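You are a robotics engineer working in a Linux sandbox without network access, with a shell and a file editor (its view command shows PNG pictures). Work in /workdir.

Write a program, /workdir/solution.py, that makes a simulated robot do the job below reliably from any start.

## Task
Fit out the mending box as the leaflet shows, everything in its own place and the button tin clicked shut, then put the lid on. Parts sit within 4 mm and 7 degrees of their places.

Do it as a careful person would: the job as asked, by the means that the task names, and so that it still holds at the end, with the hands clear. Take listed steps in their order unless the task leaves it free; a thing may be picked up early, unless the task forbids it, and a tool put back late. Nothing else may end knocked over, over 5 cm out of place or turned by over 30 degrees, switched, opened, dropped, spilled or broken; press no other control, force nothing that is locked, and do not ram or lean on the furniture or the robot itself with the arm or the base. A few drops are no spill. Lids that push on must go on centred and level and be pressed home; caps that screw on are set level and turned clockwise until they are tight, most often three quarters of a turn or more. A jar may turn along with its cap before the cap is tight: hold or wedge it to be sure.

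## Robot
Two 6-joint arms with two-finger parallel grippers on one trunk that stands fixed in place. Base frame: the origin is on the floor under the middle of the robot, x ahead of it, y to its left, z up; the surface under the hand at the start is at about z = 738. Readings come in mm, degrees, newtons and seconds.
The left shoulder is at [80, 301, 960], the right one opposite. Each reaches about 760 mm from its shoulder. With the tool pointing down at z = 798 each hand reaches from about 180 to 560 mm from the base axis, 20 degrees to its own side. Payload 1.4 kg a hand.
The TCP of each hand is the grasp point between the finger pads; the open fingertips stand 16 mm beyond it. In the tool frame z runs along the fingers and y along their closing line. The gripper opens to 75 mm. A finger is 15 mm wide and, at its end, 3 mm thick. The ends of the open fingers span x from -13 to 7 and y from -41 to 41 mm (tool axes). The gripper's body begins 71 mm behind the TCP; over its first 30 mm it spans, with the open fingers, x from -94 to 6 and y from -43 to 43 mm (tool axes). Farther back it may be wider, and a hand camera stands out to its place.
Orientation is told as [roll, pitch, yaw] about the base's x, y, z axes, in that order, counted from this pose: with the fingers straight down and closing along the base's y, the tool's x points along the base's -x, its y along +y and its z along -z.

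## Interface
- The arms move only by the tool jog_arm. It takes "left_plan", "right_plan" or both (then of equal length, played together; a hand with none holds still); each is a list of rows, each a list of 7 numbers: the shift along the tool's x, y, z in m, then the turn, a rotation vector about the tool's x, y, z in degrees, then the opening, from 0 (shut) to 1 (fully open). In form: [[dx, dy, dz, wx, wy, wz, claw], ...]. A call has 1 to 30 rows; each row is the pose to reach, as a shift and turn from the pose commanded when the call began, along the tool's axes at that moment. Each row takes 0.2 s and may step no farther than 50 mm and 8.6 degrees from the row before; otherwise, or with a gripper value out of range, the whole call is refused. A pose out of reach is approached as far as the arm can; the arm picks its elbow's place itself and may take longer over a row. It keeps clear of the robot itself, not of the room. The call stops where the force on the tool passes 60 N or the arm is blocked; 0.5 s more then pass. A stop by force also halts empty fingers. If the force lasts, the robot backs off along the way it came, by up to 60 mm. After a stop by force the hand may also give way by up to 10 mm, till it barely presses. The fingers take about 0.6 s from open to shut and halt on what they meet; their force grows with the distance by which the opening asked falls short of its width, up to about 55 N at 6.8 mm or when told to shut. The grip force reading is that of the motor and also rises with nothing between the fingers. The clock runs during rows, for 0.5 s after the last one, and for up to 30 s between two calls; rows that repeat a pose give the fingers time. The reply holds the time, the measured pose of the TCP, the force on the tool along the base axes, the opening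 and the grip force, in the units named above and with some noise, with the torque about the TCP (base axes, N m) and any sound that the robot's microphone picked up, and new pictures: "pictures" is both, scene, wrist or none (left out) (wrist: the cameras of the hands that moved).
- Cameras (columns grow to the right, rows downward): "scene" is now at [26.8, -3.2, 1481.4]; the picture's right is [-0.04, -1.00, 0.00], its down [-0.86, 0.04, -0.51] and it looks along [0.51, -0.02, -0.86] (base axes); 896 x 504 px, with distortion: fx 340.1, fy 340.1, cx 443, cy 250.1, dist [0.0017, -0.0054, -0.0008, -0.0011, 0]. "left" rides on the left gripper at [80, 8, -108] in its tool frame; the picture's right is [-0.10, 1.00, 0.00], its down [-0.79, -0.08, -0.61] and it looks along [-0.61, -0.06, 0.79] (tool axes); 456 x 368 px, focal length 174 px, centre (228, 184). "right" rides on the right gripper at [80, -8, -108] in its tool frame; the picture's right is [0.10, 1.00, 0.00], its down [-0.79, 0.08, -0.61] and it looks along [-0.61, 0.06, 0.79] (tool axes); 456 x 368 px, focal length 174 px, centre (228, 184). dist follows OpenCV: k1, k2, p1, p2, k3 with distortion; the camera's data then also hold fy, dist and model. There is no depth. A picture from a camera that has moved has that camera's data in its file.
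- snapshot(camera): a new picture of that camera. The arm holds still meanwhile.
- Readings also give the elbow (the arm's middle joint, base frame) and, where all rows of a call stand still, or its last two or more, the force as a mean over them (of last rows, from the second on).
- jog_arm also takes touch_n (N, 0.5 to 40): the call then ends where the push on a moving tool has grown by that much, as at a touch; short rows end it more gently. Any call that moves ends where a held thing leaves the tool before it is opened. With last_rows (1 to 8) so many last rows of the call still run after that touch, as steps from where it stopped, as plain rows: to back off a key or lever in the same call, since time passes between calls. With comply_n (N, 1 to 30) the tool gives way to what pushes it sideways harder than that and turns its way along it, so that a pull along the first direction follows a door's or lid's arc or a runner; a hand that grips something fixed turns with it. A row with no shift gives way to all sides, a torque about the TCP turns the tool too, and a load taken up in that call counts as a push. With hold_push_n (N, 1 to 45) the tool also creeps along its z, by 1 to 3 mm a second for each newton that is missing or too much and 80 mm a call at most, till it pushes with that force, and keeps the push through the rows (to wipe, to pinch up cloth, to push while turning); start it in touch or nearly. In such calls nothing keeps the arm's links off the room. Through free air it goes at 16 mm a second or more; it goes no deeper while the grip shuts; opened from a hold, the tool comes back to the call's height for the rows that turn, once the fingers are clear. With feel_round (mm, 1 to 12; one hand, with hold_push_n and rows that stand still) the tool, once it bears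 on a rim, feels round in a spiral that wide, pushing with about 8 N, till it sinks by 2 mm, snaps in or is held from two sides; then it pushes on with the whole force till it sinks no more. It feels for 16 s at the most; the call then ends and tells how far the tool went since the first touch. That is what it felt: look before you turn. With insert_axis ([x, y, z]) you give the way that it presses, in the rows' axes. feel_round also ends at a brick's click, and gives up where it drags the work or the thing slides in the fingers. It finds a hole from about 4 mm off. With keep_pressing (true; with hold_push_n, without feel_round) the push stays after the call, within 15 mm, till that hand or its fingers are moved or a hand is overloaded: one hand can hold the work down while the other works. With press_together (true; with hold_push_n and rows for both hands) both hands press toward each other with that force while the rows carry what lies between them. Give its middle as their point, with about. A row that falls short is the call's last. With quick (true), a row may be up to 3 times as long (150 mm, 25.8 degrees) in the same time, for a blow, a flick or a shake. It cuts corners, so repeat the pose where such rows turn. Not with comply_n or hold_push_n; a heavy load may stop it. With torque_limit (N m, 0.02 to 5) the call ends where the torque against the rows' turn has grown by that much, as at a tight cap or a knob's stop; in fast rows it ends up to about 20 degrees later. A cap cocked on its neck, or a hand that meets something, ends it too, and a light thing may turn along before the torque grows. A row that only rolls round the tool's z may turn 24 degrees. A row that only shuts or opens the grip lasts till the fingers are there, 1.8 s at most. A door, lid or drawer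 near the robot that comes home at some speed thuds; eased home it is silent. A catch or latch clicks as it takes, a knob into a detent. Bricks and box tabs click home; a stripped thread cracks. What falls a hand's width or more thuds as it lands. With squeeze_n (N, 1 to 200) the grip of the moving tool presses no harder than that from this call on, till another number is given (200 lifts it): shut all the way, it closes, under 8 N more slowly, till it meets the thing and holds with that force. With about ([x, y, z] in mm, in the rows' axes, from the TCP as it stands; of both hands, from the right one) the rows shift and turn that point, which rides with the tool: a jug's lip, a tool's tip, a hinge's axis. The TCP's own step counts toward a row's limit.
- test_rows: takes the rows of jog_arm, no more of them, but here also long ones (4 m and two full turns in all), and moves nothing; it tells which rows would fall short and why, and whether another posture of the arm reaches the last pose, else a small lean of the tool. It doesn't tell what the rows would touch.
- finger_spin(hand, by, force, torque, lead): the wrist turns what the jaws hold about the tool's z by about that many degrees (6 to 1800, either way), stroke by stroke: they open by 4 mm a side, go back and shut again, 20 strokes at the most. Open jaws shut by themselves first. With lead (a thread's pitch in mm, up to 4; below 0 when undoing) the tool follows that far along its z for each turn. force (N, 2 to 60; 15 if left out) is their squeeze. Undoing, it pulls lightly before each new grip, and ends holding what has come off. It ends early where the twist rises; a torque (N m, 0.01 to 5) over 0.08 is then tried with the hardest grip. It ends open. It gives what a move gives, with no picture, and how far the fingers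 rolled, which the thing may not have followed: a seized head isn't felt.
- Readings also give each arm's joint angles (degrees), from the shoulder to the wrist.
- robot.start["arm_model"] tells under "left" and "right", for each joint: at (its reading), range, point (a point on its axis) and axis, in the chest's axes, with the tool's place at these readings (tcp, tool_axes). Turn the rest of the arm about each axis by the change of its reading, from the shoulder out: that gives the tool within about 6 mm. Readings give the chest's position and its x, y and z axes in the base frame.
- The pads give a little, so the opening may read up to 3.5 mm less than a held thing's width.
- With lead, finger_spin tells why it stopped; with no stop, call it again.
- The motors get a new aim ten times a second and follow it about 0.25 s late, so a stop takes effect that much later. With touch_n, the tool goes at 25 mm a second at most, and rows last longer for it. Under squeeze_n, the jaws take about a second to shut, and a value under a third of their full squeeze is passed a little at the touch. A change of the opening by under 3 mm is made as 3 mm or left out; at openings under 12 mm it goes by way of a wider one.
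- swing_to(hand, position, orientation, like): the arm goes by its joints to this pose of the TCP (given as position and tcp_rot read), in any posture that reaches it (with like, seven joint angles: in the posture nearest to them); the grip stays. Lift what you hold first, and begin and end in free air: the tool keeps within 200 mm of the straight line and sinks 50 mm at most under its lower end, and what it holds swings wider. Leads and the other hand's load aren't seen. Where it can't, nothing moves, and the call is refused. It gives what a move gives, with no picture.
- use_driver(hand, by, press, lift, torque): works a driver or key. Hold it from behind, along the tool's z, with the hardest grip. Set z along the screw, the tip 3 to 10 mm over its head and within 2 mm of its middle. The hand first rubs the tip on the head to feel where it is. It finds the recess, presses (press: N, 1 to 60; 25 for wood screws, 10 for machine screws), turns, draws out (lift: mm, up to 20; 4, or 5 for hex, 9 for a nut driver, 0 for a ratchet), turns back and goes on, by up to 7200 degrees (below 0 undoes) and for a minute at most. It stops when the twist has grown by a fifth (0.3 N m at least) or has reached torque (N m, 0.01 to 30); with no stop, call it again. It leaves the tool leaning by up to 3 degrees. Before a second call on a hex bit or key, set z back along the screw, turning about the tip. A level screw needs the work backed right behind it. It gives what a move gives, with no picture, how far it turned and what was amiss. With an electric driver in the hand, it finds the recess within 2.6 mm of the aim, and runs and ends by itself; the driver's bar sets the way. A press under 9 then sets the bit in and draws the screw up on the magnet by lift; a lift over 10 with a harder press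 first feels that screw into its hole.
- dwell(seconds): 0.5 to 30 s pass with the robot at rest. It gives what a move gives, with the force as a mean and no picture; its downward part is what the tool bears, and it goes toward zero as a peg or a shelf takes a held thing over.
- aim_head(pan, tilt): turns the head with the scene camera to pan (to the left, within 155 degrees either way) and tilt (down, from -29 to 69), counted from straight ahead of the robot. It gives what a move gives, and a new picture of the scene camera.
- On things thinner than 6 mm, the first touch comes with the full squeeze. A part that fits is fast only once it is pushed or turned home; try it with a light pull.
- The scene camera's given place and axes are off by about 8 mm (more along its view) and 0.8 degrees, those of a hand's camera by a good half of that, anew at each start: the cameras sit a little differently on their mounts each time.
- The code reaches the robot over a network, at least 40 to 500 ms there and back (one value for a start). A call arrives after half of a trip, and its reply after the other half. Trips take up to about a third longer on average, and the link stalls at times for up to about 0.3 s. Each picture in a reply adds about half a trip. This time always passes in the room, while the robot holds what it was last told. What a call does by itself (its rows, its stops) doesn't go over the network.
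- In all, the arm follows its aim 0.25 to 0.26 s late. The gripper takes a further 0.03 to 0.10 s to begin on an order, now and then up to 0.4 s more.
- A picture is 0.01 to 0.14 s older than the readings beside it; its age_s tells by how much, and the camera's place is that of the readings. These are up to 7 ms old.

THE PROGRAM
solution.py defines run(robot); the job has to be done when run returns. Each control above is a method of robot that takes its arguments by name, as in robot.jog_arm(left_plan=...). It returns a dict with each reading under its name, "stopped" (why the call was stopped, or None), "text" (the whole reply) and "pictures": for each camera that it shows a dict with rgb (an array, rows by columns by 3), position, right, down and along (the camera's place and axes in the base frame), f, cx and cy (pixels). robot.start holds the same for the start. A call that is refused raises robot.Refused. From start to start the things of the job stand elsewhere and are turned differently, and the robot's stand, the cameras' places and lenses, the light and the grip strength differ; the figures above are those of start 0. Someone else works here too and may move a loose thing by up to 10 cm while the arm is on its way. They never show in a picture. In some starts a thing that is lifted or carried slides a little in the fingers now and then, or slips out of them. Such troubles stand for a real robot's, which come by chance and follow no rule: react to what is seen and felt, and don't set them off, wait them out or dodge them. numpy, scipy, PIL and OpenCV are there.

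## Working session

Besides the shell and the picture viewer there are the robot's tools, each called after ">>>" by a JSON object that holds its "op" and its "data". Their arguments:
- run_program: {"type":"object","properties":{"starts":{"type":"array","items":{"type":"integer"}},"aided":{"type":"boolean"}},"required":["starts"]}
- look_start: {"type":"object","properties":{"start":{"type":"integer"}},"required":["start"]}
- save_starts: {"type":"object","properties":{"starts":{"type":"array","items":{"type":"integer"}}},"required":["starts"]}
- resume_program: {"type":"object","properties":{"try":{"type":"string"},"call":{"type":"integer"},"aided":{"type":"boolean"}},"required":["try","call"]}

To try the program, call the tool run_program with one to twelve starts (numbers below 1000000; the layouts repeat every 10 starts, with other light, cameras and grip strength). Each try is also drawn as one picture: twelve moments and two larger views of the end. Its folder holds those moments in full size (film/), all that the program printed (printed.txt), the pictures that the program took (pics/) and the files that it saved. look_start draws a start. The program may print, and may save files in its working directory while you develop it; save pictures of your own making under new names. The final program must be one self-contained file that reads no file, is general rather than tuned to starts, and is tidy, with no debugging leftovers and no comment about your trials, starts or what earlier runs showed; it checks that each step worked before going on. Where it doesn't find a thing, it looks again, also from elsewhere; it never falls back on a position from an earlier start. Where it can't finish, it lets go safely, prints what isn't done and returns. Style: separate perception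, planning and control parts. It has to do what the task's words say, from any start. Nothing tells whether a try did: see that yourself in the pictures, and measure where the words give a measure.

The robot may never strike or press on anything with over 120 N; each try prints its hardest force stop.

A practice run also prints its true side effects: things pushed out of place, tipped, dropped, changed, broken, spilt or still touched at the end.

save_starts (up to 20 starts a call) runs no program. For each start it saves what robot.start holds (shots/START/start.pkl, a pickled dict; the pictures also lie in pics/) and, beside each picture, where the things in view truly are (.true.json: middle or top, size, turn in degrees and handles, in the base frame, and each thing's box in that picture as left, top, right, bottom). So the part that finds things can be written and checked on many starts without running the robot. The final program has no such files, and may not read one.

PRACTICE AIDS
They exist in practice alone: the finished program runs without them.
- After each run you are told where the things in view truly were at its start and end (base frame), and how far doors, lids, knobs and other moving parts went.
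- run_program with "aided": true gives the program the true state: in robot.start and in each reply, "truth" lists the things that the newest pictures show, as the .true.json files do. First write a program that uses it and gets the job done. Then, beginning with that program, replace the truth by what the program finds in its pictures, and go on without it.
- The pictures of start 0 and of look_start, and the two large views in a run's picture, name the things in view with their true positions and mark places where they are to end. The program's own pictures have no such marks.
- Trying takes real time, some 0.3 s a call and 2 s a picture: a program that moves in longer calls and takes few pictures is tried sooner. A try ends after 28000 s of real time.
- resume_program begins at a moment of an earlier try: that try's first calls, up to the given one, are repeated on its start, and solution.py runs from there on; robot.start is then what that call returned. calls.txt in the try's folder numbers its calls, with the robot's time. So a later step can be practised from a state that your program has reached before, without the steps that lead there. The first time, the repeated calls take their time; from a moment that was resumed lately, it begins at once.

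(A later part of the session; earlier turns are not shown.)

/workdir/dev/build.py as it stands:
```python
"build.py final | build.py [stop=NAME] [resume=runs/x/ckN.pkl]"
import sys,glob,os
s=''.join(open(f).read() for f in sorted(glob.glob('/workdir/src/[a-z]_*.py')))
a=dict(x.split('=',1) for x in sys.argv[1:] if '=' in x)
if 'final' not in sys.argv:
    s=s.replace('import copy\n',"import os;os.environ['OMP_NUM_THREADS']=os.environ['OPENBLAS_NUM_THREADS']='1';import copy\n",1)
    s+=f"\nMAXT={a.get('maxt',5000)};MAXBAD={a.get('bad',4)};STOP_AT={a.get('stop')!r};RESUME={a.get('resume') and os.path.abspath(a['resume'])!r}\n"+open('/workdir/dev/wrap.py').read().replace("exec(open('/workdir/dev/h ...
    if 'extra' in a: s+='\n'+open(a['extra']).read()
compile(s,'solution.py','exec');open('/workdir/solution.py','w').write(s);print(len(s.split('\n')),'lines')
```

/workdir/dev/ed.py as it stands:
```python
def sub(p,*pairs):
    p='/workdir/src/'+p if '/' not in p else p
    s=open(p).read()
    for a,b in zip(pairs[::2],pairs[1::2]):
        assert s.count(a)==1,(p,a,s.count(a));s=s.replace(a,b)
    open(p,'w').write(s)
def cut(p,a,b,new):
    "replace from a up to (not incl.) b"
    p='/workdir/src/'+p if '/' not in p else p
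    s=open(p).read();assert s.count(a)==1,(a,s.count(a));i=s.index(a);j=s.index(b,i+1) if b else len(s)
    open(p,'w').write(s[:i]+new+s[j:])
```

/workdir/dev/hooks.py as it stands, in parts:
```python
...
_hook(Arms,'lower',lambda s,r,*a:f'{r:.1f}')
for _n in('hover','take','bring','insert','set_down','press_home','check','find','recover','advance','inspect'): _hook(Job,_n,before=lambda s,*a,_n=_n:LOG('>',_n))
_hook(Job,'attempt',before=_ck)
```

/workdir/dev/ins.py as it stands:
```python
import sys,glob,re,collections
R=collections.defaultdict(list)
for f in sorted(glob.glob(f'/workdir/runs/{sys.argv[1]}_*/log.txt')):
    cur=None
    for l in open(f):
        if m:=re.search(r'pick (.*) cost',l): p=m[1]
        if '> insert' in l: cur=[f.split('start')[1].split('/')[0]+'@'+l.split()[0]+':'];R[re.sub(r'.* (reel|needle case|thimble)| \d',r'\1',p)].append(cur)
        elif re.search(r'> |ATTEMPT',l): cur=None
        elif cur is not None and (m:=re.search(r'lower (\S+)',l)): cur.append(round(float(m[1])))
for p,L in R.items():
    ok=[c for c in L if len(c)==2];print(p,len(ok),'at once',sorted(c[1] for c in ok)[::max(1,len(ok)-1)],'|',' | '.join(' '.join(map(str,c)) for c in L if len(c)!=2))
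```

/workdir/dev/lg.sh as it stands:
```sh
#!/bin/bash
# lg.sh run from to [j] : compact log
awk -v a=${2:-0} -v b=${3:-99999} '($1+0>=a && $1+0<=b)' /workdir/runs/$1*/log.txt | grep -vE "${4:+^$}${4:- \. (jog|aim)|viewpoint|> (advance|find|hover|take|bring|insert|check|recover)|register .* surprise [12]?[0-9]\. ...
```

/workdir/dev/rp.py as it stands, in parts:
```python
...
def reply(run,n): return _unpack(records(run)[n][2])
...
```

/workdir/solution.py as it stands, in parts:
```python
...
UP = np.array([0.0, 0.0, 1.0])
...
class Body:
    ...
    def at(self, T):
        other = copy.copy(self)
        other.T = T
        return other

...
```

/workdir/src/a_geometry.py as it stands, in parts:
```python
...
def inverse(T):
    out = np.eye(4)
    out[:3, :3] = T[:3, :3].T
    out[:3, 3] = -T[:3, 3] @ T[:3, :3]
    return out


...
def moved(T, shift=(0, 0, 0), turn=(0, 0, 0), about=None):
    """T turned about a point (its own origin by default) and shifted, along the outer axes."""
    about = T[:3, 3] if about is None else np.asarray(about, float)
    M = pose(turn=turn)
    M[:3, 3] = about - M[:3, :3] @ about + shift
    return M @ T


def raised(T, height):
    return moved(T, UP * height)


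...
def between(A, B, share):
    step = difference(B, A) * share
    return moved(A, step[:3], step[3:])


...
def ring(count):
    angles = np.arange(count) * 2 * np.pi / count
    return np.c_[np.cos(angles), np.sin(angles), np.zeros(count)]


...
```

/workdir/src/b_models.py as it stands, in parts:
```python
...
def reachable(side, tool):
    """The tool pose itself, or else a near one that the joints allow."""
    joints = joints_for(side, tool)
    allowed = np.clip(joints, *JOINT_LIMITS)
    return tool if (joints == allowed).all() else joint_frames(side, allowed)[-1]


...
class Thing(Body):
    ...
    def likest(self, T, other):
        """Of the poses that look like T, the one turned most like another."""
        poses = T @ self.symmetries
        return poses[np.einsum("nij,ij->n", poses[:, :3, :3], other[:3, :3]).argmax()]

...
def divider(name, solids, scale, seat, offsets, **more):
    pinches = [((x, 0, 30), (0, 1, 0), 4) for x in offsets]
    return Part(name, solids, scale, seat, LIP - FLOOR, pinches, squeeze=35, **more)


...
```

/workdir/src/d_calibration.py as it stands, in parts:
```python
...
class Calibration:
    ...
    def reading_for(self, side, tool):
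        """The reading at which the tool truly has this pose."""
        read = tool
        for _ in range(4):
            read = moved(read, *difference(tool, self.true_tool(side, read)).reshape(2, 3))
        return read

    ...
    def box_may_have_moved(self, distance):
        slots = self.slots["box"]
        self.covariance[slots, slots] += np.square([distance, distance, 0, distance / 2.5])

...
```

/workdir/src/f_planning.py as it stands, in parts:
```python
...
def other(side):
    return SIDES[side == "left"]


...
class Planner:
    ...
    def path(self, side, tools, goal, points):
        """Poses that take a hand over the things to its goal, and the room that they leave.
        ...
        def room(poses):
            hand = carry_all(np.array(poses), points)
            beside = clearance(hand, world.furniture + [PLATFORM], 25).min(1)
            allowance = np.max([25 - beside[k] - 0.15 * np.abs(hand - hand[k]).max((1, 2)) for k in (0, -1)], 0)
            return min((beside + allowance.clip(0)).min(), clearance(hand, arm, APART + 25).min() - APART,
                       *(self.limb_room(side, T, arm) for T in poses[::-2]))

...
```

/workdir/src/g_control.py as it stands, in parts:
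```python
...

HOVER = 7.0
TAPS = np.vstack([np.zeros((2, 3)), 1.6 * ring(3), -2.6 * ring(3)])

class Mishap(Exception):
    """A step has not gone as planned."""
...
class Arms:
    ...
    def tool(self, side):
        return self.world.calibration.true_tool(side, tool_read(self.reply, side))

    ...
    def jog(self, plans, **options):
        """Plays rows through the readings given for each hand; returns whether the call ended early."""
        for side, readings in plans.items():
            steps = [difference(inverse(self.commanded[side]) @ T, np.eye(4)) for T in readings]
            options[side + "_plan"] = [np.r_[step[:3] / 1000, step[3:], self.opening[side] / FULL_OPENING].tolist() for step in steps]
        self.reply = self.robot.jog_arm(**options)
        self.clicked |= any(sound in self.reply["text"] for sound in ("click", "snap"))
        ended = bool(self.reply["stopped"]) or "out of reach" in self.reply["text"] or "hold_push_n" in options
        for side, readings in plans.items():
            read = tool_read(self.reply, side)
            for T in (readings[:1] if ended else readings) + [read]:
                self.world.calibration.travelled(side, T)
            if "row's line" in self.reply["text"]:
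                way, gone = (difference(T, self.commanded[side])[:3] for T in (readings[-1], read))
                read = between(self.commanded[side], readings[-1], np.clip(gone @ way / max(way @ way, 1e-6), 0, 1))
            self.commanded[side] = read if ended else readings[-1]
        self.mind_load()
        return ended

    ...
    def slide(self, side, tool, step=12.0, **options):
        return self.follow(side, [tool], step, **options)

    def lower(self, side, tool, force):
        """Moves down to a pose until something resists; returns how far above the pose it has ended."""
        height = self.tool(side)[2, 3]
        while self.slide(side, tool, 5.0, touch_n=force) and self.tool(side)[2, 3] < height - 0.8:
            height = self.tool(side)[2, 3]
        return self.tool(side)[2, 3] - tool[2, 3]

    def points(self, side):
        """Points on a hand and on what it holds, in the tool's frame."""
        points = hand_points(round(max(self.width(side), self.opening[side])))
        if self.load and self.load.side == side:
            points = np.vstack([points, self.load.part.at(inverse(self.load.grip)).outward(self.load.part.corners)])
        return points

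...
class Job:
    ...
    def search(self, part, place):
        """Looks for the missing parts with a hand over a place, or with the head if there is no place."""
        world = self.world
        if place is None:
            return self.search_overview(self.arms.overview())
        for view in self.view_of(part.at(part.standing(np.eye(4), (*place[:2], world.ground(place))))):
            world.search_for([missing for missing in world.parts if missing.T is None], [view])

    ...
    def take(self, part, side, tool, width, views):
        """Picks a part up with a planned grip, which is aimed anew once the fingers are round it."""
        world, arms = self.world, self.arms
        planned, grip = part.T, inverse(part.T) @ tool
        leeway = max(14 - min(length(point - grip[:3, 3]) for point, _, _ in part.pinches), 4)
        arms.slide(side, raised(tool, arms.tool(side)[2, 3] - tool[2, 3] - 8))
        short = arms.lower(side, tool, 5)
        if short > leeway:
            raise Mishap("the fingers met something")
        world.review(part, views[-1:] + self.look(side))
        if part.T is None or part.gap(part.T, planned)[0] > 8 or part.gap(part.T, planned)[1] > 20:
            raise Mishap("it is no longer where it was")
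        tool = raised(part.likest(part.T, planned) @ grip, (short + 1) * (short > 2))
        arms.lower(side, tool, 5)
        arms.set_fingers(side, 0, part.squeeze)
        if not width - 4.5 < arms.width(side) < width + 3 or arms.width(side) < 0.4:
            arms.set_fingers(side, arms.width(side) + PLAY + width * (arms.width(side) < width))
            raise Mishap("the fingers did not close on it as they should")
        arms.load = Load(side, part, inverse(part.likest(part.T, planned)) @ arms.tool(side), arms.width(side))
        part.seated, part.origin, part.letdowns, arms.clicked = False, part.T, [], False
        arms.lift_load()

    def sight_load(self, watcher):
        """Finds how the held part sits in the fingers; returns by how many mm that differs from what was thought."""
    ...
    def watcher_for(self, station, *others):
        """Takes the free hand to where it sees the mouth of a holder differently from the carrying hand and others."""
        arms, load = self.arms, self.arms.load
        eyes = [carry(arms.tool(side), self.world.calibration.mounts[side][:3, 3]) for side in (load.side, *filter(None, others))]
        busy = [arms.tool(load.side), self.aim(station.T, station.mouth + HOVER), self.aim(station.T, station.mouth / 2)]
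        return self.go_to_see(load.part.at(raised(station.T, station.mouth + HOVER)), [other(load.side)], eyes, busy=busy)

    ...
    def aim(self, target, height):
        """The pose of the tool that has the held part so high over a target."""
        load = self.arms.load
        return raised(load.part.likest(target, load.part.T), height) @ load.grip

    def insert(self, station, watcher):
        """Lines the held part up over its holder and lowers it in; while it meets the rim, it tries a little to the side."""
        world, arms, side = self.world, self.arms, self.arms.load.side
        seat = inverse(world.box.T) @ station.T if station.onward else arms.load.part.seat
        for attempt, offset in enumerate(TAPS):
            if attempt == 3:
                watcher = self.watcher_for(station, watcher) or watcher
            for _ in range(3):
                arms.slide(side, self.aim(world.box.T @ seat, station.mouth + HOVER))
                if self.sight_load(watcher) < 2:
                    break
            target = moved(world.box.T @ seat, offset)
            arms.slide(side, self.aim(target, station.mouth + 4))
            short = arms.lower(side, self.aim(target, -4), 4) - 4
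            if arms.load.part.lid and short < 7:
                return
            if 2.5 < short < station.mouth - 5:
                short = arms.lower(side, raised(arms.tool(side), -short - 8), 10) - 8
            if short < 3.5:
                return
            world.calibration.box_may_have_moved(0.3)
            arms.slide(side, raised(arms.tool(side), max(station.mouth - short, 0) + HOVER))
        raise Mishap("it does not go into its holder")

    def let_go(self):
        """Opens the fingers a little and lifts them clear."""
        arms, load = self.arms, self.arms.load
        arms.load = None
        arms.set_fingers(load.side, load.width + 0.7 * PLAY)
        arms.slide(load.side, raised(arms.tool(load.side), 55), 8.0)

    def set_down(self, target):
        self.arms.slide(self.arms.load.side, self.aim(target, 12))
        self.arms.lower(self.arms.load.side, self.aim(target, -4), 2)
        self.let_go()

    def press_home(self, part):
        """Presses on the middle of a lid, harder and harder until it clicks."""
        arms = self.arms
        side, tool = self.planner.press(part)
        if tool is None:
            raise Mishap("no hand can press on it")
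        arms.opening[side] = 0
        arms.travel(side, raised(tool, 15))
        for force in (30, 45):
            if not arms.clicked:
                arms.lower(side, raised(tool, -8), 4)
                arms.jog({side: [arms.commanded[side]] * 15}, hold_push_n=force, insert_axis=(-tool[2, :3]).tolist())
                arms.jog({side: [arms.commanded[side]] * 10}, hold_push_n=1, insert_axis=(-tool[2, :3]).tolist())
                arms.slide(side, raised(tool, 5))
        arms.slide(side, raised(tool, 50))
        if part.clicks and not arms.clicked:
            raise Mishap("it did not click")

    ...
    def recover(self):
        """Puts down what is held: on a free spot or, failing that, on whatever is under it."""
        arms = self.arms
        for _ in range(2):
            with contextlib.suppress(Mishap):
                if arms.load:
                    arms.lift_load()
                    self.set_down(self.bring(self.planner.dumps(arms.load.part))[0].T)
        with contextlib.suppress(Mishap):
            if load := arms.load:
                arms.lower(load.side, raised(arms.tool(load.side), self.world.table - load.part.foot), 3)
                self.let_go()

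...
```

```bash
cd /workdir && cat dev/ed.py && grep -n "^def \|^class " src/a_geometry.py && grep -n "def moved" -A8 src/a_geometry.py && grep -n "def between" -A6 src/a_geometry.py && grep -n "def ring" -A5 src/a_geometry.py && cat dev/wrap.py
```

```text
def sub(p,*pairs):
    p='/workdir/src/'+p if '/' not in p else p
    s=open(p).read()
    for a,b in zip(pairs[::2],pairs[1::2]):
        assert s.count(a)==1,(p,a,s.count(a));s=s.replace(a,b)
    open(p,'w').write(s)
def cut(p,a,b,new):
    "replace from a up to (not incl.) b"
    p='/workdir/src/'+p if '/' not in p else p
    s=open(p).read();assert s.count(a)==1,(a,s.count(a));i=s.index(a);j=s.index(b,i+1) if b else len(s)
    open(p,'w').write(s[:i]+new+s[j:])
25:def unit(v):
30:def length(v):
34:def pose(shift=(0, 0, 0), turn=(0, 0, 0)):
42:def spin(angle):
46:def inverse(T):
53:def carry(T, points):
57:def carry_all(poses, points):
62:def moved(T, shift=(0, 0, 0), turn=(0, 0, 0), about=None):
70:def raised(T, height):
74:def difference(A, B):
80:def between(A, B, share):
85:def heading(v):
89:def angle_between(a, b):
93:def ring(count):
98:class Hull:
133:def block(xs, ys, zs, paint):
137:class Round:
201:class Dome:
233:class Body:
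284:def within(points, low, high):
291:def rays_toward(thing, eye, rays):
298:def shade(paint, normals, rays):
307:def trace(bodies, eye, rays):
326:def unhidden(points, eye, bodies, slack):
331:def clearance(points, bodies, limit):
62:def moved(T, shift=(0, 0, 0), turn=(0, 0, 0), about=None):
63-    """T turned about a point (its own origin by default) and shifted, along the outer axes."""
64-    about = T[:3, 3] if about is None else np.asarray(about, float)
65-    M = pose(turn=turn)
66-    M[:3, 3] = about - M[:3, :3] @ about + shift
67-    return M @ T
68-
69-
70-def raised(T, height):
80:def between(A, B, share):
81-    step = difference(B, A) * share
82-    return moved(A, step[:3], step[3:])
83-
84-
85-def heading(v):
86-    return float(np.degrees(np.arctan2(v[1], v[0])))
93:def ring(count):
94-    angles = np.arange(count) * 2 * np.pi / count
95-    return np.c_[np.cos(angles), np.sin(angles), np.zeros(count)]
96-
97-
98-class Hull:


# ---------------- DEV WRAPPER ----------------
import os,sys,time,pickle,traceback,io
np.set_printoptions(suppress=True,linewidth=220,precision=1)
cv2.setNumThreads(1)
_G=globals()
class _P(pickle.Pickler):
    def persistent_id(s,o):
        if isinstance(o,type) and _G.get(o.__name__) is o and o.__module__==Body.__module__: return o.__name__
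        if o is PLATFORM: return 'PLATFORM'
class _U(pickle.Unpickler):
    def persistent_load(s,n): return _G[n]
class D: bad=0;n=0;log=None;depth=0;truth={};job=None;t0=time.time();pics=True;rt=0;fresh={}
def LOG(*a): print(f'{D.n:4d} {D.rt:5.0f}s '+' '*D.depth,*a,file=D.log,flush=True)
def _tn(n): return {'box lid':'mending box lid','box':'mending box'}.get(n,n.replace(' reel',' thread reel').rstrip(' 12'))
def _st(p):
    if p is None or p.T is None: return 'None'
    L=D.truth.get(_tn(p.name),[]);s=f'{p.centre.round(1)} tilt {angle_between(p.T[:3,2],UP):.0f} cert {p.certainty:.2f}'
    if L: s+=f" terr {min((p.centre-t['centre'] for t in L),key=length).round(1)}"+('' if D.fresh[_tn(p.name)]==D.n else '(old)')
    return s
def _pack(o):
    o=dict(o);o['pictures']={c:{**p,'rgb':cv2.imencode('.png',np.asarray(p['rgb']),[cv2.IMWRITE_PNG_COMPRESSION,1])[1]} for c,p in (o.get('pictures') or {}).items()};return o
def _unpack(o):
    o=dict(o);o['pictures']={c:{**p,'rgb':cv2.imdecode(p['rgb'],1)} for c,p in o['pictures'].items()};return o
def _seen(name,kw,o):
    D.n+=1;D.rt=o['t'];T={}
    for t in o.get('truth') or []: T.setdefault(t['name'],[]).append(t);D.fresh[t['name']]=D.n
    D.truth.update(T)
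    sides=[c for c in SIDES if c+'_plan' in kw];c=sides[-1] if sides else 'left'
    extra=[l for l in o['text'].split('\n') if not l.startswith(('t:','left_','right_','chest','head','left joints allow','right joints allow','pictures','truth')) and 'pics/' not in l]
    LOG('.',name[:3],''.join(x[0] for x in sides),len(kw.get(c+'_plan',[])),{k:(np.round(v,2).tolist() if isinstance(v,list) else v) for k,v in kw.items() if '_plan' not in k} or '',o[c+'_position'],'F',o[c+'_contact_force'],'w',o[c+'_grip_width'],' | '.join(extra).replace('the force on the tool changed by as much as was asked; the commanded pose now lies on the row\'s line, as far along as the tool got','touch')[:400])
class Rec:
    def __init__(s,r): s.r,s.start,s.Refused,s.f=r,r.start,r.Refused,open('rec.pkl','wb');pickle.dump((D.n,'start',{},_pack(r.start)),s.f)
    def __getattr__(s,name):
        def call(**kw):
            if os.path.exists('/workdir/STOP') or time.time()-D.t0>MAXT: raise KeyboardInterrupt
            o=getattr(s.r,name)(**kw);_seen(name,kw,o);pickle.dump((D.n,name,kw,_pack(o)),s.f);s.f.flush();return o
        return call
def _ov(tag,body,views,world):
    if not D.pics or body is None or body.T is None or not views: return
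    ims=[]
    for v in views[-3:]:
        c=v.project(body.centre).clip(0,v.size);r=float(np.clip(1.5*body.reach*v.f/length(body.centre-v.eye),30,190));s=150/r
        M=np.array([[s,0,150-c[0]*s],[0,s,150-c[1]*s]]);im=cv2.warpAffine(np.clip(v.rgb*1.15,0,255).astype(np.uint8),M,(300,300),flags=cv2.INTER_CUBIC)
        w=body.outward(body.edges(v.eye)[0]);w=w[v.sees(w,[body]+world.fixed()+world.known(body)+v.hands,.3)]
        for p in v.project(w): cv2.circle(im,tuple(np.int32((M@[*p,1])*16).tolist()),10,(0,255,255),-1,cv2.LINE_AA,4)
        ims.append(im)
    im=np.hstack(ims)[...,::-1].copy();cv2.putText(im,f'{D.n} {tag} {body.name}',(3,14),0,.5,(0,255,255),1)
    os.makedirs('ov',exist_ok=True);cv2.imwrite(f"ov/{D.n:04d}_{tag}_{body.name.replace(' ','_')}.jpg",im)
def _hook(cls,name,after=None,before=None):
    f=getattr(cls,name)
    def g(s,*a,**k):
        if before: before(s,*a,**k)
        t=time.process_time();D.depth+=1
        try: r=f(s,*a,**k)
        except Mishap as e:
            if not hasattr(e,'told'): e.told=1;LOG('MISHAP',name,e);D.bad+=1
            raise
        finally: D.depth-=1
        m=after and after(s,r,*a,**k)
        if m: LOG(name,m,f'[{time.process_time()-t:.1f}s]')
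        return r
    setattr(cls,name,g)
def _tl(T): return 'None' if T is None else f'{T[:3,3].round()} tilt {angle_between(T[:3,2],-UP):.0f}'
def _ck(s,part):
    r=s.arms.robot;s.arms.robot=None
    if D.pics:
        with open(f'ck{D.n}.pkl','wb') as f: _P(f).dump((D.n,s,D.truth,D.fresh))
    s.arms.robot=r;LOG('ATTEMPT',part.name,part.failures,f'real {time.time()-D.t0:.0f} cpu {time.process_time():.0f}')
    if os.path.exists('/workdir/STOP') or os.path.exists('STOP') or part.name==STOP_AT or D.bad>=MAXBAD: raise KeyboardInterrupt
exec(open('/workdir/dev/hooks.py').read())
_run=run
def _load(path,robot):
    D.n,job,D.truth,D.fresh=_U(open(path,'rb')).load();job.arms.robot=robot;return job
def run(robot):
    D.log=open('log.txt','w');init=Job.__init__
    def keep(s,r):
        if RESUME: s.__dict__.update(_load(RESUME,r).__dict__);s.arms.reply=r.start;Job.get_bearings=lambda s:None;refresh(s)
        else: init(s,r)
        D.job=s
    Job.__init__=keep
    Job.finish=(lambda f:lambda s:(f(s) if sum(not p.seated for p in s.world.parts)<8 else None))(Job.finish)
    try: _run(Rec(robot))
    except KeyboardInterrupt: print('stopped')
    except Exception: traceback.print_exc(file=D.log);print(traceback.format_exc()[-500:])
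    LOG('END',[p.name for p in D.job.world.parts if not p.seated],f'real {time.time()-D.t0:.0f} cpu {time.process_time():.0f}')
def refresh(job):
    "take new models into a checkpoint"
    for p,q in zip(job.world.parts,sum(leaflet_steps(job.world.box.scale),[])):
        p.__dict__.update({k:v for k,v in q.__dict__.items() if k not in('T','certainty','seated','failures','last_seen','letdowns','origin') or not hasattr(p,k)})
    job.planner.grips={}
```

```bash
cd /workdir && cat > /tmp/e1.py <<'EOF'
import sys;sys.path.insert(0,'dev')
from ed import *
G='g_control.py'
cut(G,'''            if "row's line" in self.reply["text"]:''','''            self.commanded[side] = read if ended''','')
cut(G,'    def lower(self, side, tool, force):','    def points(self, side):','''    def lag(self, side):
        """How far a hand stands above where it is told to be."""
        return self.reply[side + "_position"][2] - self.commanded[side][2, 3]

    def lower(self, side, tool, force=2.5):
        """Moves down to a pose in short steps, until the hand bears on something; returns how far above the pose it has ended."""
        free, short = self.lag(side), self.tool(side)[2, 3] - tool[2, 3]
        height = short - free
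        for _ in range(int(abs(short) / 4) + 6):
            height -= min(short, 5)
            self.slide(side, raised(tool, height))
            pressed, short = self.lag(side) - free, self.tool(side)[2, 3] - tool[2, 3]
            if pressed > (1 if self.reply[side + "_contact_force"][2] > force else force + 7):
                self.slide(side, raised(tool, height + pressed - 1))
                break
            if short < 1 or self.reply["stopped"]:
                break
        return short

    def shimmy(self, side, tool):
        """Moves slowly to a near pose, swaying in small circles on the way."""
        start, goal = self.commanded[side], self.world.calibration.reading_for(side, tool)
        sways = np.vstack([np.tile(SWAY * ring(7), (3, 1)), 0 * UP])
        self.jog({side: [reachable(side, moved(between(start, goal, (k + 1) / len(sways)), sway)) for k, sway in enumerate(sways)]})

''')
sub(G,'HOVER = 7.0\n','HOVER, SWAY = 7.0, 1.8\n',
'''        arms.slide(side, raised(tool, arms.tool(side)[2, 3] - tool[2, 3] - 8))
        short = arms.lower(side, tool, 5)''','''        arms.slide(side, raised(tool, arms.tool(side)[2, 3] - tool[2, 3] - 14))
        short = arms.lower(side, tool, 3)''',
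'''        arms.lower(side, tool, 5)
        arms.set_fingers''','''        arms.lower(side, tool, 3)
        arms.set_fingers''',
'self.aim(target, -4), 2)','self.aim(target, -15))',
'raised(tool, -8), 4)','raised(tool, -8))',
'self.world.table - load.part.foot), 3)','self.world.table - load.part.foot))',
'''        return raised(load.part.likest(target, load.part.T), height) @ load.grip
''','''        tool = raised(load.part.likest(target, load.part.T), height) @ load.grip
        if self.world.calibration.room(load.side, tool) < -1:
            raise Mishap("it has shifted in the fingers by more than the arm can make up for")
        return tool
''')
cut(G,'    def insert(self, station, watcher):','    def let_go(self):','''    def dip(self, target, mouth, end):
        """Starts a divider into its slots: one end goes in first and finds the wall, which lines up the other."""
        load, along = self.arms.load, end * target[:3, 0]
        tilt = np.cross(UP, along) * np.degrees(5 / load.part.reach)
        self.arms.slide(load.side, self.aim(moved(target, -2.5 * along, tilt), mouth + HOVER))
        self.arms.shimmy(load.side, self.aim(moved(target, -2.5 * along, tilt), mouth - 1))
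        self.arms.slide(load.side, self.aim(moved(target, 2 * along, tilt), mouth - 2))
        self.arms.shimmy(load.side, self.aim(moved(target, 2 * along, tilt / 2), mouth - 8))
        self.arms.slide(load.side, self.aim(target, mouth - 12))

    def sink(self, target, mouth):
        """Lowers the held part to a target and works it past what it meets; returns whether it has got there."""
        arms, load = self.arms, self.arms.load
        slack = 7 if load.part.lid else 2
        short = arms.lower(load.side, self.aim(target, -4)) - 4
        for force in (2.5, 5, 10):
            if short > slack and (force < 5 or short < mouth - 5):
                arms.shimmy(load.side, self.aim(target, short - 3))
                short = arms.lower(load.side, self.aim(target, -4), force) - 4
        return short < slack + 1.5

    def insert(self, station, watcher):
        """Lines the held part up over its holder and lowers it in; while it meets the rim, it tries a little to the side."""
        world, arms, side, part = self.world, self.arms, self.arms.load.side, self.arms.load.part
        seat = inverse(world.box.T) @ station.T if station.onward else part.seat
        for attempt, offset in enumerate(TAPS):
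            if attempt == 3:
                watcher = self.watcher_for(station, watcher) or watcher
            for _ in range(3):
                arms.slide(side, self.aim(world.box.T @ seat, station.mouth + HOVER))
                if self.sight_load(watcher) < 2:
                    break
            if part.paint == "ply":
                self.dip(moved(world.box.T @ seat, offset), station.mouth, (-1) ** attempt)
            if (part.paint != "ply" or self.sight_load(watcher) < 5) and self.sink(moved(world.box.T @ seat, offset), station.mouth):
                return
            world.calibration.box_may_have_moved(0.5)
            rim = part.at(world.box.T @ seat).foot + station.mouth
            arms.slide(side, raised(arms.tool(side), max(rim - part.foot, 0) + HOVER + part.reach / 6))
            self.sight_load(watcher)
        raise Mishap("it does not go into its holder")

''')
sub('b_models.py','pinches, squeeze=35, **more)','pinches, squeeze=55, **more)')
EOF
python /tmp/e1.py && python - <<'EOF'
import re
s=open('/workdir/dev/hooks.py').read()
s=s.replace("'insert','set_down'","'insert','dip','set_down'")
open('/workdir/dev/hooks.py','w').write(s)
s=open('/workdir/dev/ins.py').read()
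s=s.replace("elif re.search(r'> |ATTEMPT',l)","elif '> dip' in l: cur[0]+='d'\n        elif re.search(r'> |ATTEMPT',l)")
open('/workdir/dev/ins.py','w').write(s)
EOF
ls runs/020_start18/ | head -20; python dev/build.py resume=runs/020_start18/ck43.pkl stop="red reel" maxt=500 bad=2; grep -n ATTEMPT runs/020_start13/log.txt | head -5
```

```text
calls.txt
ck110.pkl
ck147.pkl
ck179.pkl
ck211.pkl
ck43.pkl
film
film.png
log.txt
ov
pics
printed.txt
rec.pkl
solution.py
2546 lines
78:  42   161s  ATTEMPT long divider 0 real 292 cpu 60
135:  66   251s  ATTEMPT short divider 1 0 real 385 cpu 66
195:  91   317s  ATTEMPT short divider 2 0 real 460 cpu 71
250: 114   371s  ATTEMPT black reel 0 real 531 cpu 78
306: 141   448s  ATTEMPT green reel 0 real 633 cpu 91
```

```bash
cd /workdir && sed -i "s/part.name==STOP_AT/(STOP_AT or '#') in part.name/" dev/wrap.py && python dev/build.py resume=runs/020_start18/ck43.pkl stop="reel" maxt=600 bad=2
```

```text
2546 lines
```

>>> {"op": "resume_program", "data": {"try": "020_start18", "call": 43, "aided": true}}

```text
start 18: the program ran to its end; ended at 417 s after 130 calls; force stops 0; side effects: none; picture: runs/021_start18/film.png
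truly, at the start (base frame, mm): mending box middle [425.0, 60.0, 774.0], turned -100.0 degrees; long divider middle [354.0, -180.0, 772.0], turned -14.0 degrees; short divider middle [325.0, -114.0, 772.0], turned -14.0 degrees; short divider middle [403.0, -163.0, 772.0], turned -14.0 degrees; mending box lid middle [324.0, -295.0, 783.0], turned -14.0 degrees; white thread reel middle [490.0, 243.0, 776.0], turned -102.0 degrees; yellow thread reel middle [377.0, 264.0, 776.0], turned 78.0 degrees; red thread reel middle [776.0, 454.0, 771.0], turned -166.0 degrees; green thread reel middle [517.0, 368.0, 776.0], turned -102.0 degrees; blue thread reel middle [652.0, 258.0, 771.0], turned 54.0 degrees; black thread reel middle [721.0, 349.0, 771.0], turned 147.0 degrees; gold thimble middle [435.0, 273.0, 762.0], turned -115.0 degrees; silver thimble middle [410.0, 519.0, 754.0], turned -178.0 degrees; green needle case middle [406.0, 321.0, 782.0], turned -176.0 degrees; purple needle case middle [459.0, 445.0, 782.0], turned -102.0 degrees; pin cushion middle [530.0, 430.0, 778.0], turned -102.0 degrees
truly, at the end (base frame, mm): mending box middle [425.0, 60.0, 774.0], turned -100.0 degrees; long divider middle [444.0, 57.0, 775.0], turned 80.0 degrees; short divider middle [418.0, 17.0, 775.0], turned -10.0 degrees; short divider middle [433.0, 102.0, 775.0], turned -10.0 degrees; mending box lid middle [324.0, -295.0, 783.0], turned -15.0 degrees; white thread reel middle [490.0, 243.0, 776.0], turned -102.0 degrees; red thread reel middle [776.0, 454.0, 771.0], turned -166.0 degrees; green thread reel middle [517.0, 368.0, 776.0], turned -102.0 degrees; blue thread reel middle [652.0, 258.0, 771.0], turned 54.0 degrees; black thread reel middle [721.0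, 349.0, 771.0], turned 147.0 degrees; gold thimble middle [435.0, 273.0, 762.0], turned -115.0 degrees; silver thimble middle [410.0, 519.0, 754.0], turned -178.0 degrees; green needle case middle [406.0, 321.0, 782.0], turned -176.0 degrees; pin cushion middle [530.0, 430.0, 778.0], turned -102.0 degrees; button tin middle [523.0, 296.0, 774.0], turned -94.0 degrees; tape measure middle [334.0, 297.0, 773.0], turned 45.0 degrees
stopped
```

```bash
cd /workdir && python dev/ins.py 021; X="path|register|review" W=170 dev/lg.sh 021_start18 48 84 j | grep -v viewpoint; grep -E "ATTEMPT|END" runs/021*/log.txt
```

```text
long divider 1 at once [5] | 
short divider 2 at once [2, 3] | 
48  jog r 7 [353.1, -175.9, 835.5] F [-0.6, 0.1, 1.1] w 24.2 
49  jog r 1 {'pictures': 'wrist'} [353.0, -176.1, 834.5] F [0.3, -0.1, 0.4] w 24.2 
49 > take
50  jog r 2 [352.6, -175.9, 821.3] F [-0.4, -0.7, 0.6] w 24.2 
51  jog r 1 [352.4, -175.1, 816.2] F [0.4, 1.0, 0.1] w 24.2 
52  jog r 1 [352.1, -175.1, 811.5] F [0.3, -1.2, 0.4] w 24.2 
53  jog r 1 [352.8, -174.3, 805.9] F [-0.6, 0.4, -0.3] w 24.2 
54  jog r 1 [352.6, -174.0, 801.9] F [0.0, -0.6, 0.6] w 24.2 
55  jog r 1 [351.4, -173.9, 796.4] F [0.4, -0.1, 0.3] w 24.2 
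56  jog r 1 [351.5, -173.7, 792.0] F [0.4, 0.1, 1.1] w 24.2 
57  jog r 1 [351.7, -173.8, 789.0] F [-1.2, -0.8, 0.6] w 24.2 
57 lower 0.4
58  jog r 1 {'pictures': 'wrist'} [351.7, -173.8, 789.0] F [-0.2, -1.8, 0.8] w 24.2 
59  jog r 1 [350.9, -174.5, 787.2] F [0.0, -0.3, 0.5] w 24.2 
59 lower -1.3
60  jog r 1 {'squeeze_n': 55} [351.8, -175.4, 787.5] F [-0.1, 0.0, 0.9] w 3.1 
61  jog r 10 [352.2, -176.9, 876.8] F [0.3, 0.0, -1.8] w 3.1 
61 > bring
61 put cost 1.6 [443 56 790] tilt 15 onward 0.0 tilt 0
62  jog l 24 [265.1, 107.5, 974.2] F [-0.6, -0.8, 0.5] w 75.0 
63  jog l 11 [333.8, 289.0, 973.0] F [0.9, 0.0, 0.4] w 75.0 
64  jog r 23 [443.1, 61.5, 873.4] F [1.2, 1.7, 0.4] w 3.1 
65  jog l 18 [437.0, 232.2, 926.3] F [-1.9, -1.0, 0.2] w 75.0 
66  jog lr 1 {'pictures': 'wrist'} [443.2, 61.2, 873.0] F [-0.1, -1.3, -0.9] w 3.1 
66 in_hand long divider agr 0.77 moved(tool) [0.2 1 -0.3 0 0.1 -0.1] off seat [1.4 -2.4 78.9 -0.3 -0.6 -0.4]  [0.2 -0.7 -1.5]
66 > insert
67  jog r 3 [442.2, 63.4, 842.0] F [-0.1, 1.3, -0.4] w 3.1 
68  jog lr 1 {'pictures': 'wrist'} [442.2, 63.4, 841.8] F [0.0, -0.1, -0.6] w 3.1 
68 in_hand long divider agr 0.83 moved(tool) [-0 -0.1 -0.1 0 -0.1 0.1] off seat [0.3 -0.3 47.8 0 -0.1 -0]  [0.1 -0.7 -0.6]
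68 > dip
69  jog r 1 [442.2, 64.2, 838.9] F [2.2, 1.3, 0.4] w 3.1 
70  jog r 22 [443.4, 63.3, 832.5] F [-0.2, -0.2, -0.8] w 3.1 
71  jog r 1 [442.6, 60.1, 830.0] F [1.3, 0.9, -0.1] w 3.1 
72  jog r 22 [443.3, 60.4, 826.1] F [-1.3, -0.9, -0.5] w 3.1 
73  jog r 1 [441.8, 62.4, 821.9] F [-1.3, -1.4, -0.5] w 3.1 
74  jog lr 1 {'pictures': 'wrist'} [441.8, 62.5, 822.0] F [-1.7, -0.9, -0.3] w 3.1 
74 in_hand long divider agr 0.76 moved(tool) [0.1 -0.1 -0.2 0 -0 0.1] off seat [-0.3 -1.3 28.2 0.4 0.2 -0]  [-0.3 -0.8 -1.1]
75  jog r 1 [441.9, 63.2, 816.6] F [-2.2, -1.8, 0.1] w 3.1 
76  jog r 1 [441.5, 63.7, 812.0] F [0.0, -0.2, 0.3] w 3.1 
77  jog r 1 [441.6, 63.5, 805.8] F [0.6, 0.2, 0.2] w 3.1 
78  jog r 1 [441.8, 63.5, 800.8] F [-0.1, -0.5, -0.8] w 3.1 
79  jog r 1 [442.1, 63.4, 796.6] F [0.7, -0.1, 0.0] w 3.1 
80  jog r 1 [441.8, 63.2, 794.1] F [-0.7, -2.1, 4.5] w 3.1 
81  jog r 1 [442.1, 63.0, 794.7] F [-0.9, -1.6, 0.6] w 3.1 
81 lower 5.0
82  jog r 1 {'squeeze_n': 200} [442.9, 63.6, 794.7] F [-2.1, -0.4, -0.5] w 11.0 
83  jog r 8 [444.3, 63.9, 849.3] F [1.9, 1.8, 0.3] w 11.0 
84  jog lr 1 {'pictures': 'wrist'} [443.8, 62.9, 847.8] F [0.6, 1.5, -0.1] w 11.0 
84 > check
84 seen_through 0.02 agr 0.81
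84 check_seat long divider True off [1.4 -0.6 -0.1 -0.1 -2.1 0.1] [444.5 57.1 774.5] tilt 2 cert 0.38 terr [0.5 0.1 -0.5]
84 ATTEMPT short divider 1 0 real 185 cpu 8
84 > advance
84 > find
  43     0s  ATTEMPT long divider 0 real 94 cpu 1
  84   239s  ATTEMPT short divider 1 0 real 185 cpu 8
 131   334s  ATTEMPT short divider 2 0 real 285 cpu 13
 173   417s  ATTEMPT red reel 0 real 378 cpu 21
 173   417s  END ['white reel', 'yellow reel', 'red reel', 'green reel', 'blue reel', 'black reel', 'green needle case', 'purple needle case', 'gold thimble', 'silver thimble', 'button tin', 'pin cushion', 'tin lid', 'darning mushroom', 'tape measure', 'box lid'] real 378 cpu 21
```

```bash
cd /workdir && cat src/c_vision2.py
```

```text
UNLIKE = 2.3
CELL = 4.0
MAP = np.stack(np.meshgrid(np.arange(40, 960, CELL), np.arange(-900, 1000, CELL), [0.0]), -1)[:, :, 0]


def chroma(rgb):
    """Two numbers for the hue and depth of a colour, and the logarithm of its brightness."""
    total = rgb.sum(-1, keepdims=True) + 45
    return np.concatenate([rgb @ np.float32([[0.71, 0.41], [-0.71, 0.41], [0, -0.82]]) / total, np.log(total)], -1)


def tint(rgb):
    """A colour in units of how much the look of one paint varies."""
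    c = chroma(rgb)
    depth = np.linalg.norm(c[..., :2], axis=-1, keepdims=True) + 1e-6
    return np.concatenate([2.8 * c[..., :2] * np.arcsinh(depth / 0.1) / depth, 2.2 * c[..., 2:]], -1)


def unlike(gap):
    return np.minimum(np.log1p((gap * gap).sum(-1)), UNLIKE)


def unlike_paint(seen, expected):
    """How badly a tint fits an expected one; it may well be darker, for lying in a shadow."""
    gap = seen - expected
    gap[..., 2] = np.maximum(gap[..., 2], 0.6 * gap[..., 2])
    return unlike(gap)


def pixel_grid(width, height):
    return np.stack(np.meshgrid(np.arange(width), np.arange(height)), -1)


def blurred(image, sigma):
    return cv2.GaussianBlur(np.float32(image), (0, 0), sigma)


def commonest(hues, usual):
    """The most frequent of the hues that are not far from the usual one."""
    weights = np.exp(-0.5 * ((hues - usual) ** 2).sum(1) / 0.028 ** 2)
    counts = np.histogram2d(*(hues - usual).T, 81, [(-0.1, 0.1)] * 2, weights=weights)[0]
    return usual + (np.array(np.unravel_index(blurred(counts, 3).argmax(), counts.shape)) - 40) * 0.2 / 81


def expanse(hues, hue):
    """Where a picture has one hue, which may drift slowly across it."""
    gaps, drift = blurred(hues - hue, 1.4), 0
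    for _ in range(3):
        alike = np.linalg.norm(gaps - drift, axis=-1) < 0.0115
        drift = blurred(gaps * alike[..., None], 20) / (blurred(alike, 20)[..., None] + 0.05)
    return alike


def room_within(area):
    """How far each cell of an area of the map lies from its border."""
    return np.minimum(cv2.distanceTransform(np.uint8(area), cv2.DIST_L2, 5), 1e4) * CELL


def grown(area, distance):
    return room_within(~area) <= distance if distance > 0 else room_within(area) > -distance


def pieces(area, gap=0):
    """The cells of each connected piece of an area, the largest first."""
    labels, count = ndimage.label(grown(area, gap) if gap else area)
    return sorted((MAP[area & (labels == k + 1)] for k in range(count)), key=len, reverse=True)


def corners_of(cells):
    """The corners of the convex outline of some cells, anticlockwise."""
    corners = cv2.approxPolyDP(cv2.convexHull(np.float32(cells[:, :2])), CELL, True)[:, 0]
    return np.c_[corners, np.zeros(len(corners))]


def best_rectangle(values, seed):
    """The cells of the rectangle round a point over which the values of the map's cells add up to the most."""
    def span(steps, weights):
        sums, zero = np.cumsum(np.bincount(steps.ravel() - steps.min(), weights.ravel())), -steps.min()
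        return (steps > sums[:zero].argmin() - zero) & (steps <= sums[zero:].argmax())

    def at_angle(angle):
        xs, ys, _ = np.moveaxis(np.int32(((MAP - seed) @ spin(angle)[:3, :3] / CELL).round()), -1, 0)
        wide = span(ys, values * span(xs, values))
        return wide & span(xs, values * wide)

    return max(map(at_angle, np.arange(-45, 45, 0.75)), key=lambda cells: values[cells].sum())


def covered(outlines):
    """The cells of the map that lie within any of some convex outlines."""
    cells = np.zeros(MAP.shape[:2], np.uint8)
    for corners in outlines:
        cv2.fillConvexPoly(cells, cv2.convexHull(np.int32(((corners - MAP[0, 0])[:, :2] / CELL).round())), 1)
    return cells > 0


def round_about(places, radius):
    return covered(place + radius * ring(16) for place in places)


def footprints(bodies):
    return covered(body.outward(body.corners) for body in bodies)


class Spotter:
    """Finds things in one view by their colours, where the backdrop does not explain the picture."""

    def __init__(self, view, backdrop, level, top):
        self.view, self.backdrop = view, backdrop
        shape = view.rgb.shape[:2]
        _, expected, owner = trace(backdrop, view.eye, view.rays(pixel_grid(*view.size)).reshape(-1, 3))
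        grounds = np.array([body.solids[0].paint for body in backdrop] + ["table"])[owner].reshape(shape)
        colours = chroma(blurred(view.rgb, 0.7))
        strange, light, cover = np.full(shape, UNLIKE), np.zeros(shape), np.full(shape, 1e-3)
        spots = view.on_level(pixel_grid(*view.size), level)[..., :2]
        over_top = view.sample((spots - MAP[0, 0, :2]) / CELL, np.float32(top)) > 0.5
        misfits, hues = {paint: np.full(shape, np.inf) for paint in ("table", "tray")}, {"table": 1.0}
        self.clear, self.vivid = grounds != "hand", np.linalg.norm(colours[..., :2], axis=-1) > 0.2
        for paint in misfits:
            usual, samples = chroma(np.float32(PAINT[paint])), colours[(grounds == paint) & over_top][::7]
            if len(samples) < 50:
                continue
            hues[paint] = commonest(samples[:, :2], usual[:2])
            off = (colours[..., :2] - hues[paint]) / 0.02
            bright = colours[..., 2] > np.median(samples[:, 2]) + 0.33
            misfits[paint] = (off * off).sum(-1) + 2 * bright
            bare = (grounds == paint) & (misfits[paint] < 2)
            for _ in range(2):
                weight, total = blurred(bare, 10) + 1e-4, blurred(bare * (colours[..., 2] - usual[2]), 10)
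                brighter = colours[..., 2] - usual[2] - total / weight
                bare &= np.abs(brighter) < 0.3
            light, cover = light + total, cover + weight
            gap = np.dstack([off, np.maximum(brighter, 0) / 0.14, np.minimum(brighter, 0) / 0.55])
            strange = np.minimum(strange, np.where(weight > 0.01, unlike(gap), UNLIKE))
        if view.camera == "scene":
            self.bare = self.clear & expanse(colours[..., :2], hues["table"])
            self.like_tray = misfits["tray"] < np.minimum(misfits["table"], 2)
        light = np.clip(blurred(light, 12) / blurred(cover, 12), -0.8, 0.4)
        self.lit = np.float32(view.rgb * np.exp(-0.8 * light)[..., None])
        built = np.where(np.isin(grounds, ("table", "tray")), UNLIKE, unlike_paint(tint(self.lit), tint(expected).reshape(*shape, 3)))
        built[np.isin(grounds, ("paper", "basket")) | (grounds == "table") & ~over_top] = 1.0
        built[~self.clear] = 0
        self.strange = np.float32(np.minimum(strange, ndimage.minimum_filter(built, 3)))

    def mapped(self, image, level):
        pixels = self.view.project(MAP + UP * level)
        return (self.view.sample(pixels, np.float32(image)) > 0.5) & self.view.shows(pixels)

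    def places(self, body, level, others, area, count):
        """Where within an area of the table's map the body's colours gather most."""
        view = self.view
        points = MAP + UP * level
        pixels = view.project(points)
        strange = self.strange.copy()
        for other in others:
            corners = view.project(other.outward(other.corners))
            if np.abs(corners).max() < 5000:
                cv2.fillConvexPoly(strange, cv2.convexHull(np.int32(corners.round())), 0)
        seen = tint(view.sample(pixels, self.lit))
        shades = tint(np.outer((1, 0.7, 0.45), PAINT[body.paint]))
        gain = view.sample(pixels, strange) - 0.4 - np.min([unlike(seen - shade) for shade in shades], 0)
        gain = np.maximum(gain, 0) * view.shows(pixels) * grown(area, 30)
        width = 0.4 * body.reach / CELL
        gain = (blurred(gain, width) - 0.8 * blurred(gain, 2.2 * width)) * area
        places, least = [], 0.1 * max(gain.max(), 0.02)
        while len(places) < count and gain.max() > least:
            places.append(points[np.unravel_index(gain.argmax(), gain.shape)])
            gain[np.linalg.norm(points - places[-1], axis=-1) < max(0.85 * body.reach, 20)] = 0
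        return places


class Patch:
    """A small square of a view around a place, in which poses of a thing are compared with the picture."""

    def __init__(self, spotter, thing, place, others, leeway):
        self.view, self.thing, self.place = view, _, _ = spotter.view, thing, place
        distance, along = length(place - view.eye), unit(place - view.eye)
        self.grain = max(thing.grain, 0.6 * distance / view.f)
        self.width, self.slide = 2 * int(thing.reach * thing.scale * 1.1 / self.grain) + 7, int(leeway / self.grain)
        right = unit(np.cross(along, view.T[:3, 1]))
        self.axes = np.array([right, np.cross(along, right)]) * self.grain
        size = self.width + 2 * self.slide
        points = place + (pixel_grid(size, size) - size // 2) @ self.axes
        pixels, rays = view.project(points), unit(points - view.eye)
        self.seen = tint(view.sample(pixels, spotter.lit))
        depth, colour, owner = (a.reshape(size, size, *a.shape[1:]) for a in trace(others + spotter.backdrop, view.eye, rays.reshape(-1, 3)))
        explained = np.where((owner >= 0) & (owner < len(others)), 0.7 * unlike_paint(self.seen, tint(colour)), UNLIKE)
        self.strange = np.minimum(view.sample(pixels, spotter.strange), ndimage.minimum_filter(explained, 3))
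        self.open = (depth > distance - 0.6 * thing.reach) & view.shows(pixels)
        self.rays = rays[self.slide:size - self.slide, self.slide:size - self.slide].reshape(-1, 3)
        self.gains = {}

    def gain(self, key, colour):
        """How much better than the backdrop this colour explains each pixel, for each slide."""
        if key not in self.gains:
            gain = np.float32((self.strange - 0.3 - unlike_paint(self.seen, tint(colour))) * self.open)
            self.gains[key] = np.lib.stride_tricks.sliding_window_view(gain, (2 * self.slide + 1,) * 2)
        return self.gains[key]

    def centred(self, T, point):
        """The pose shifted on its level until the thing's middle is seen at a point."""
        middle = self.thing.at(T).centre
        return moved(T, self.view.on_level(self.view.project(point), middle[2]) - middle) if self.slide else T

    def match(self, T):
        """Slides the thing to where it explains most; gives the area explained, the area in view and the pose."""
        T = self.centred(T, self.place)
        _, colour, owner = trace([self.thing.at(T)], self.view.eye, self.rays)
        gap, nearest = ndimage.distance_transform_edt(owner.reshape(-1, self.width) < 0, return_indices=True)
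        rows, columns = np.nonzero(gap <= 3)
        colour = colour.reshape(-1, self.width, 3)[tuple(nearest[:, rows, columns])]
        keys, firsts, groups = np.unique(np.round(np.log(colour) * 5) @ [1, 64, 4096], return_index=True, return_inverse=True)
        inside, beside, total = gap[rows, columns] == 0, gap[rows, columns] > 1, np.zeros((2 * self.slide + 1,) * 2)
        for group, (key, first) in enumerate(zip(keys, firsts)):
            gain, own, rim = self.gain(key, colour[first]), inside & (groups == group), beside & (groups == group)
            total += gain[rows[own], columns[own]].sum(0) - 0.8 * np.maximum(gain[rows[rim], columns[rim]], 0).sum(0)
        down, across = np.unravel_index(total.argmax(), total.shape)
        in_view = self.open[rows[inside] + down, columns[inside] + across].sum()
        T = self.centred(T, self.place + (np.array([across, down]) - self.slide) @ self.axes)
        return total.max() / (UNLIKE - 0.3) * self.grain ** 2, in_view * self.grain ** 2, T
```

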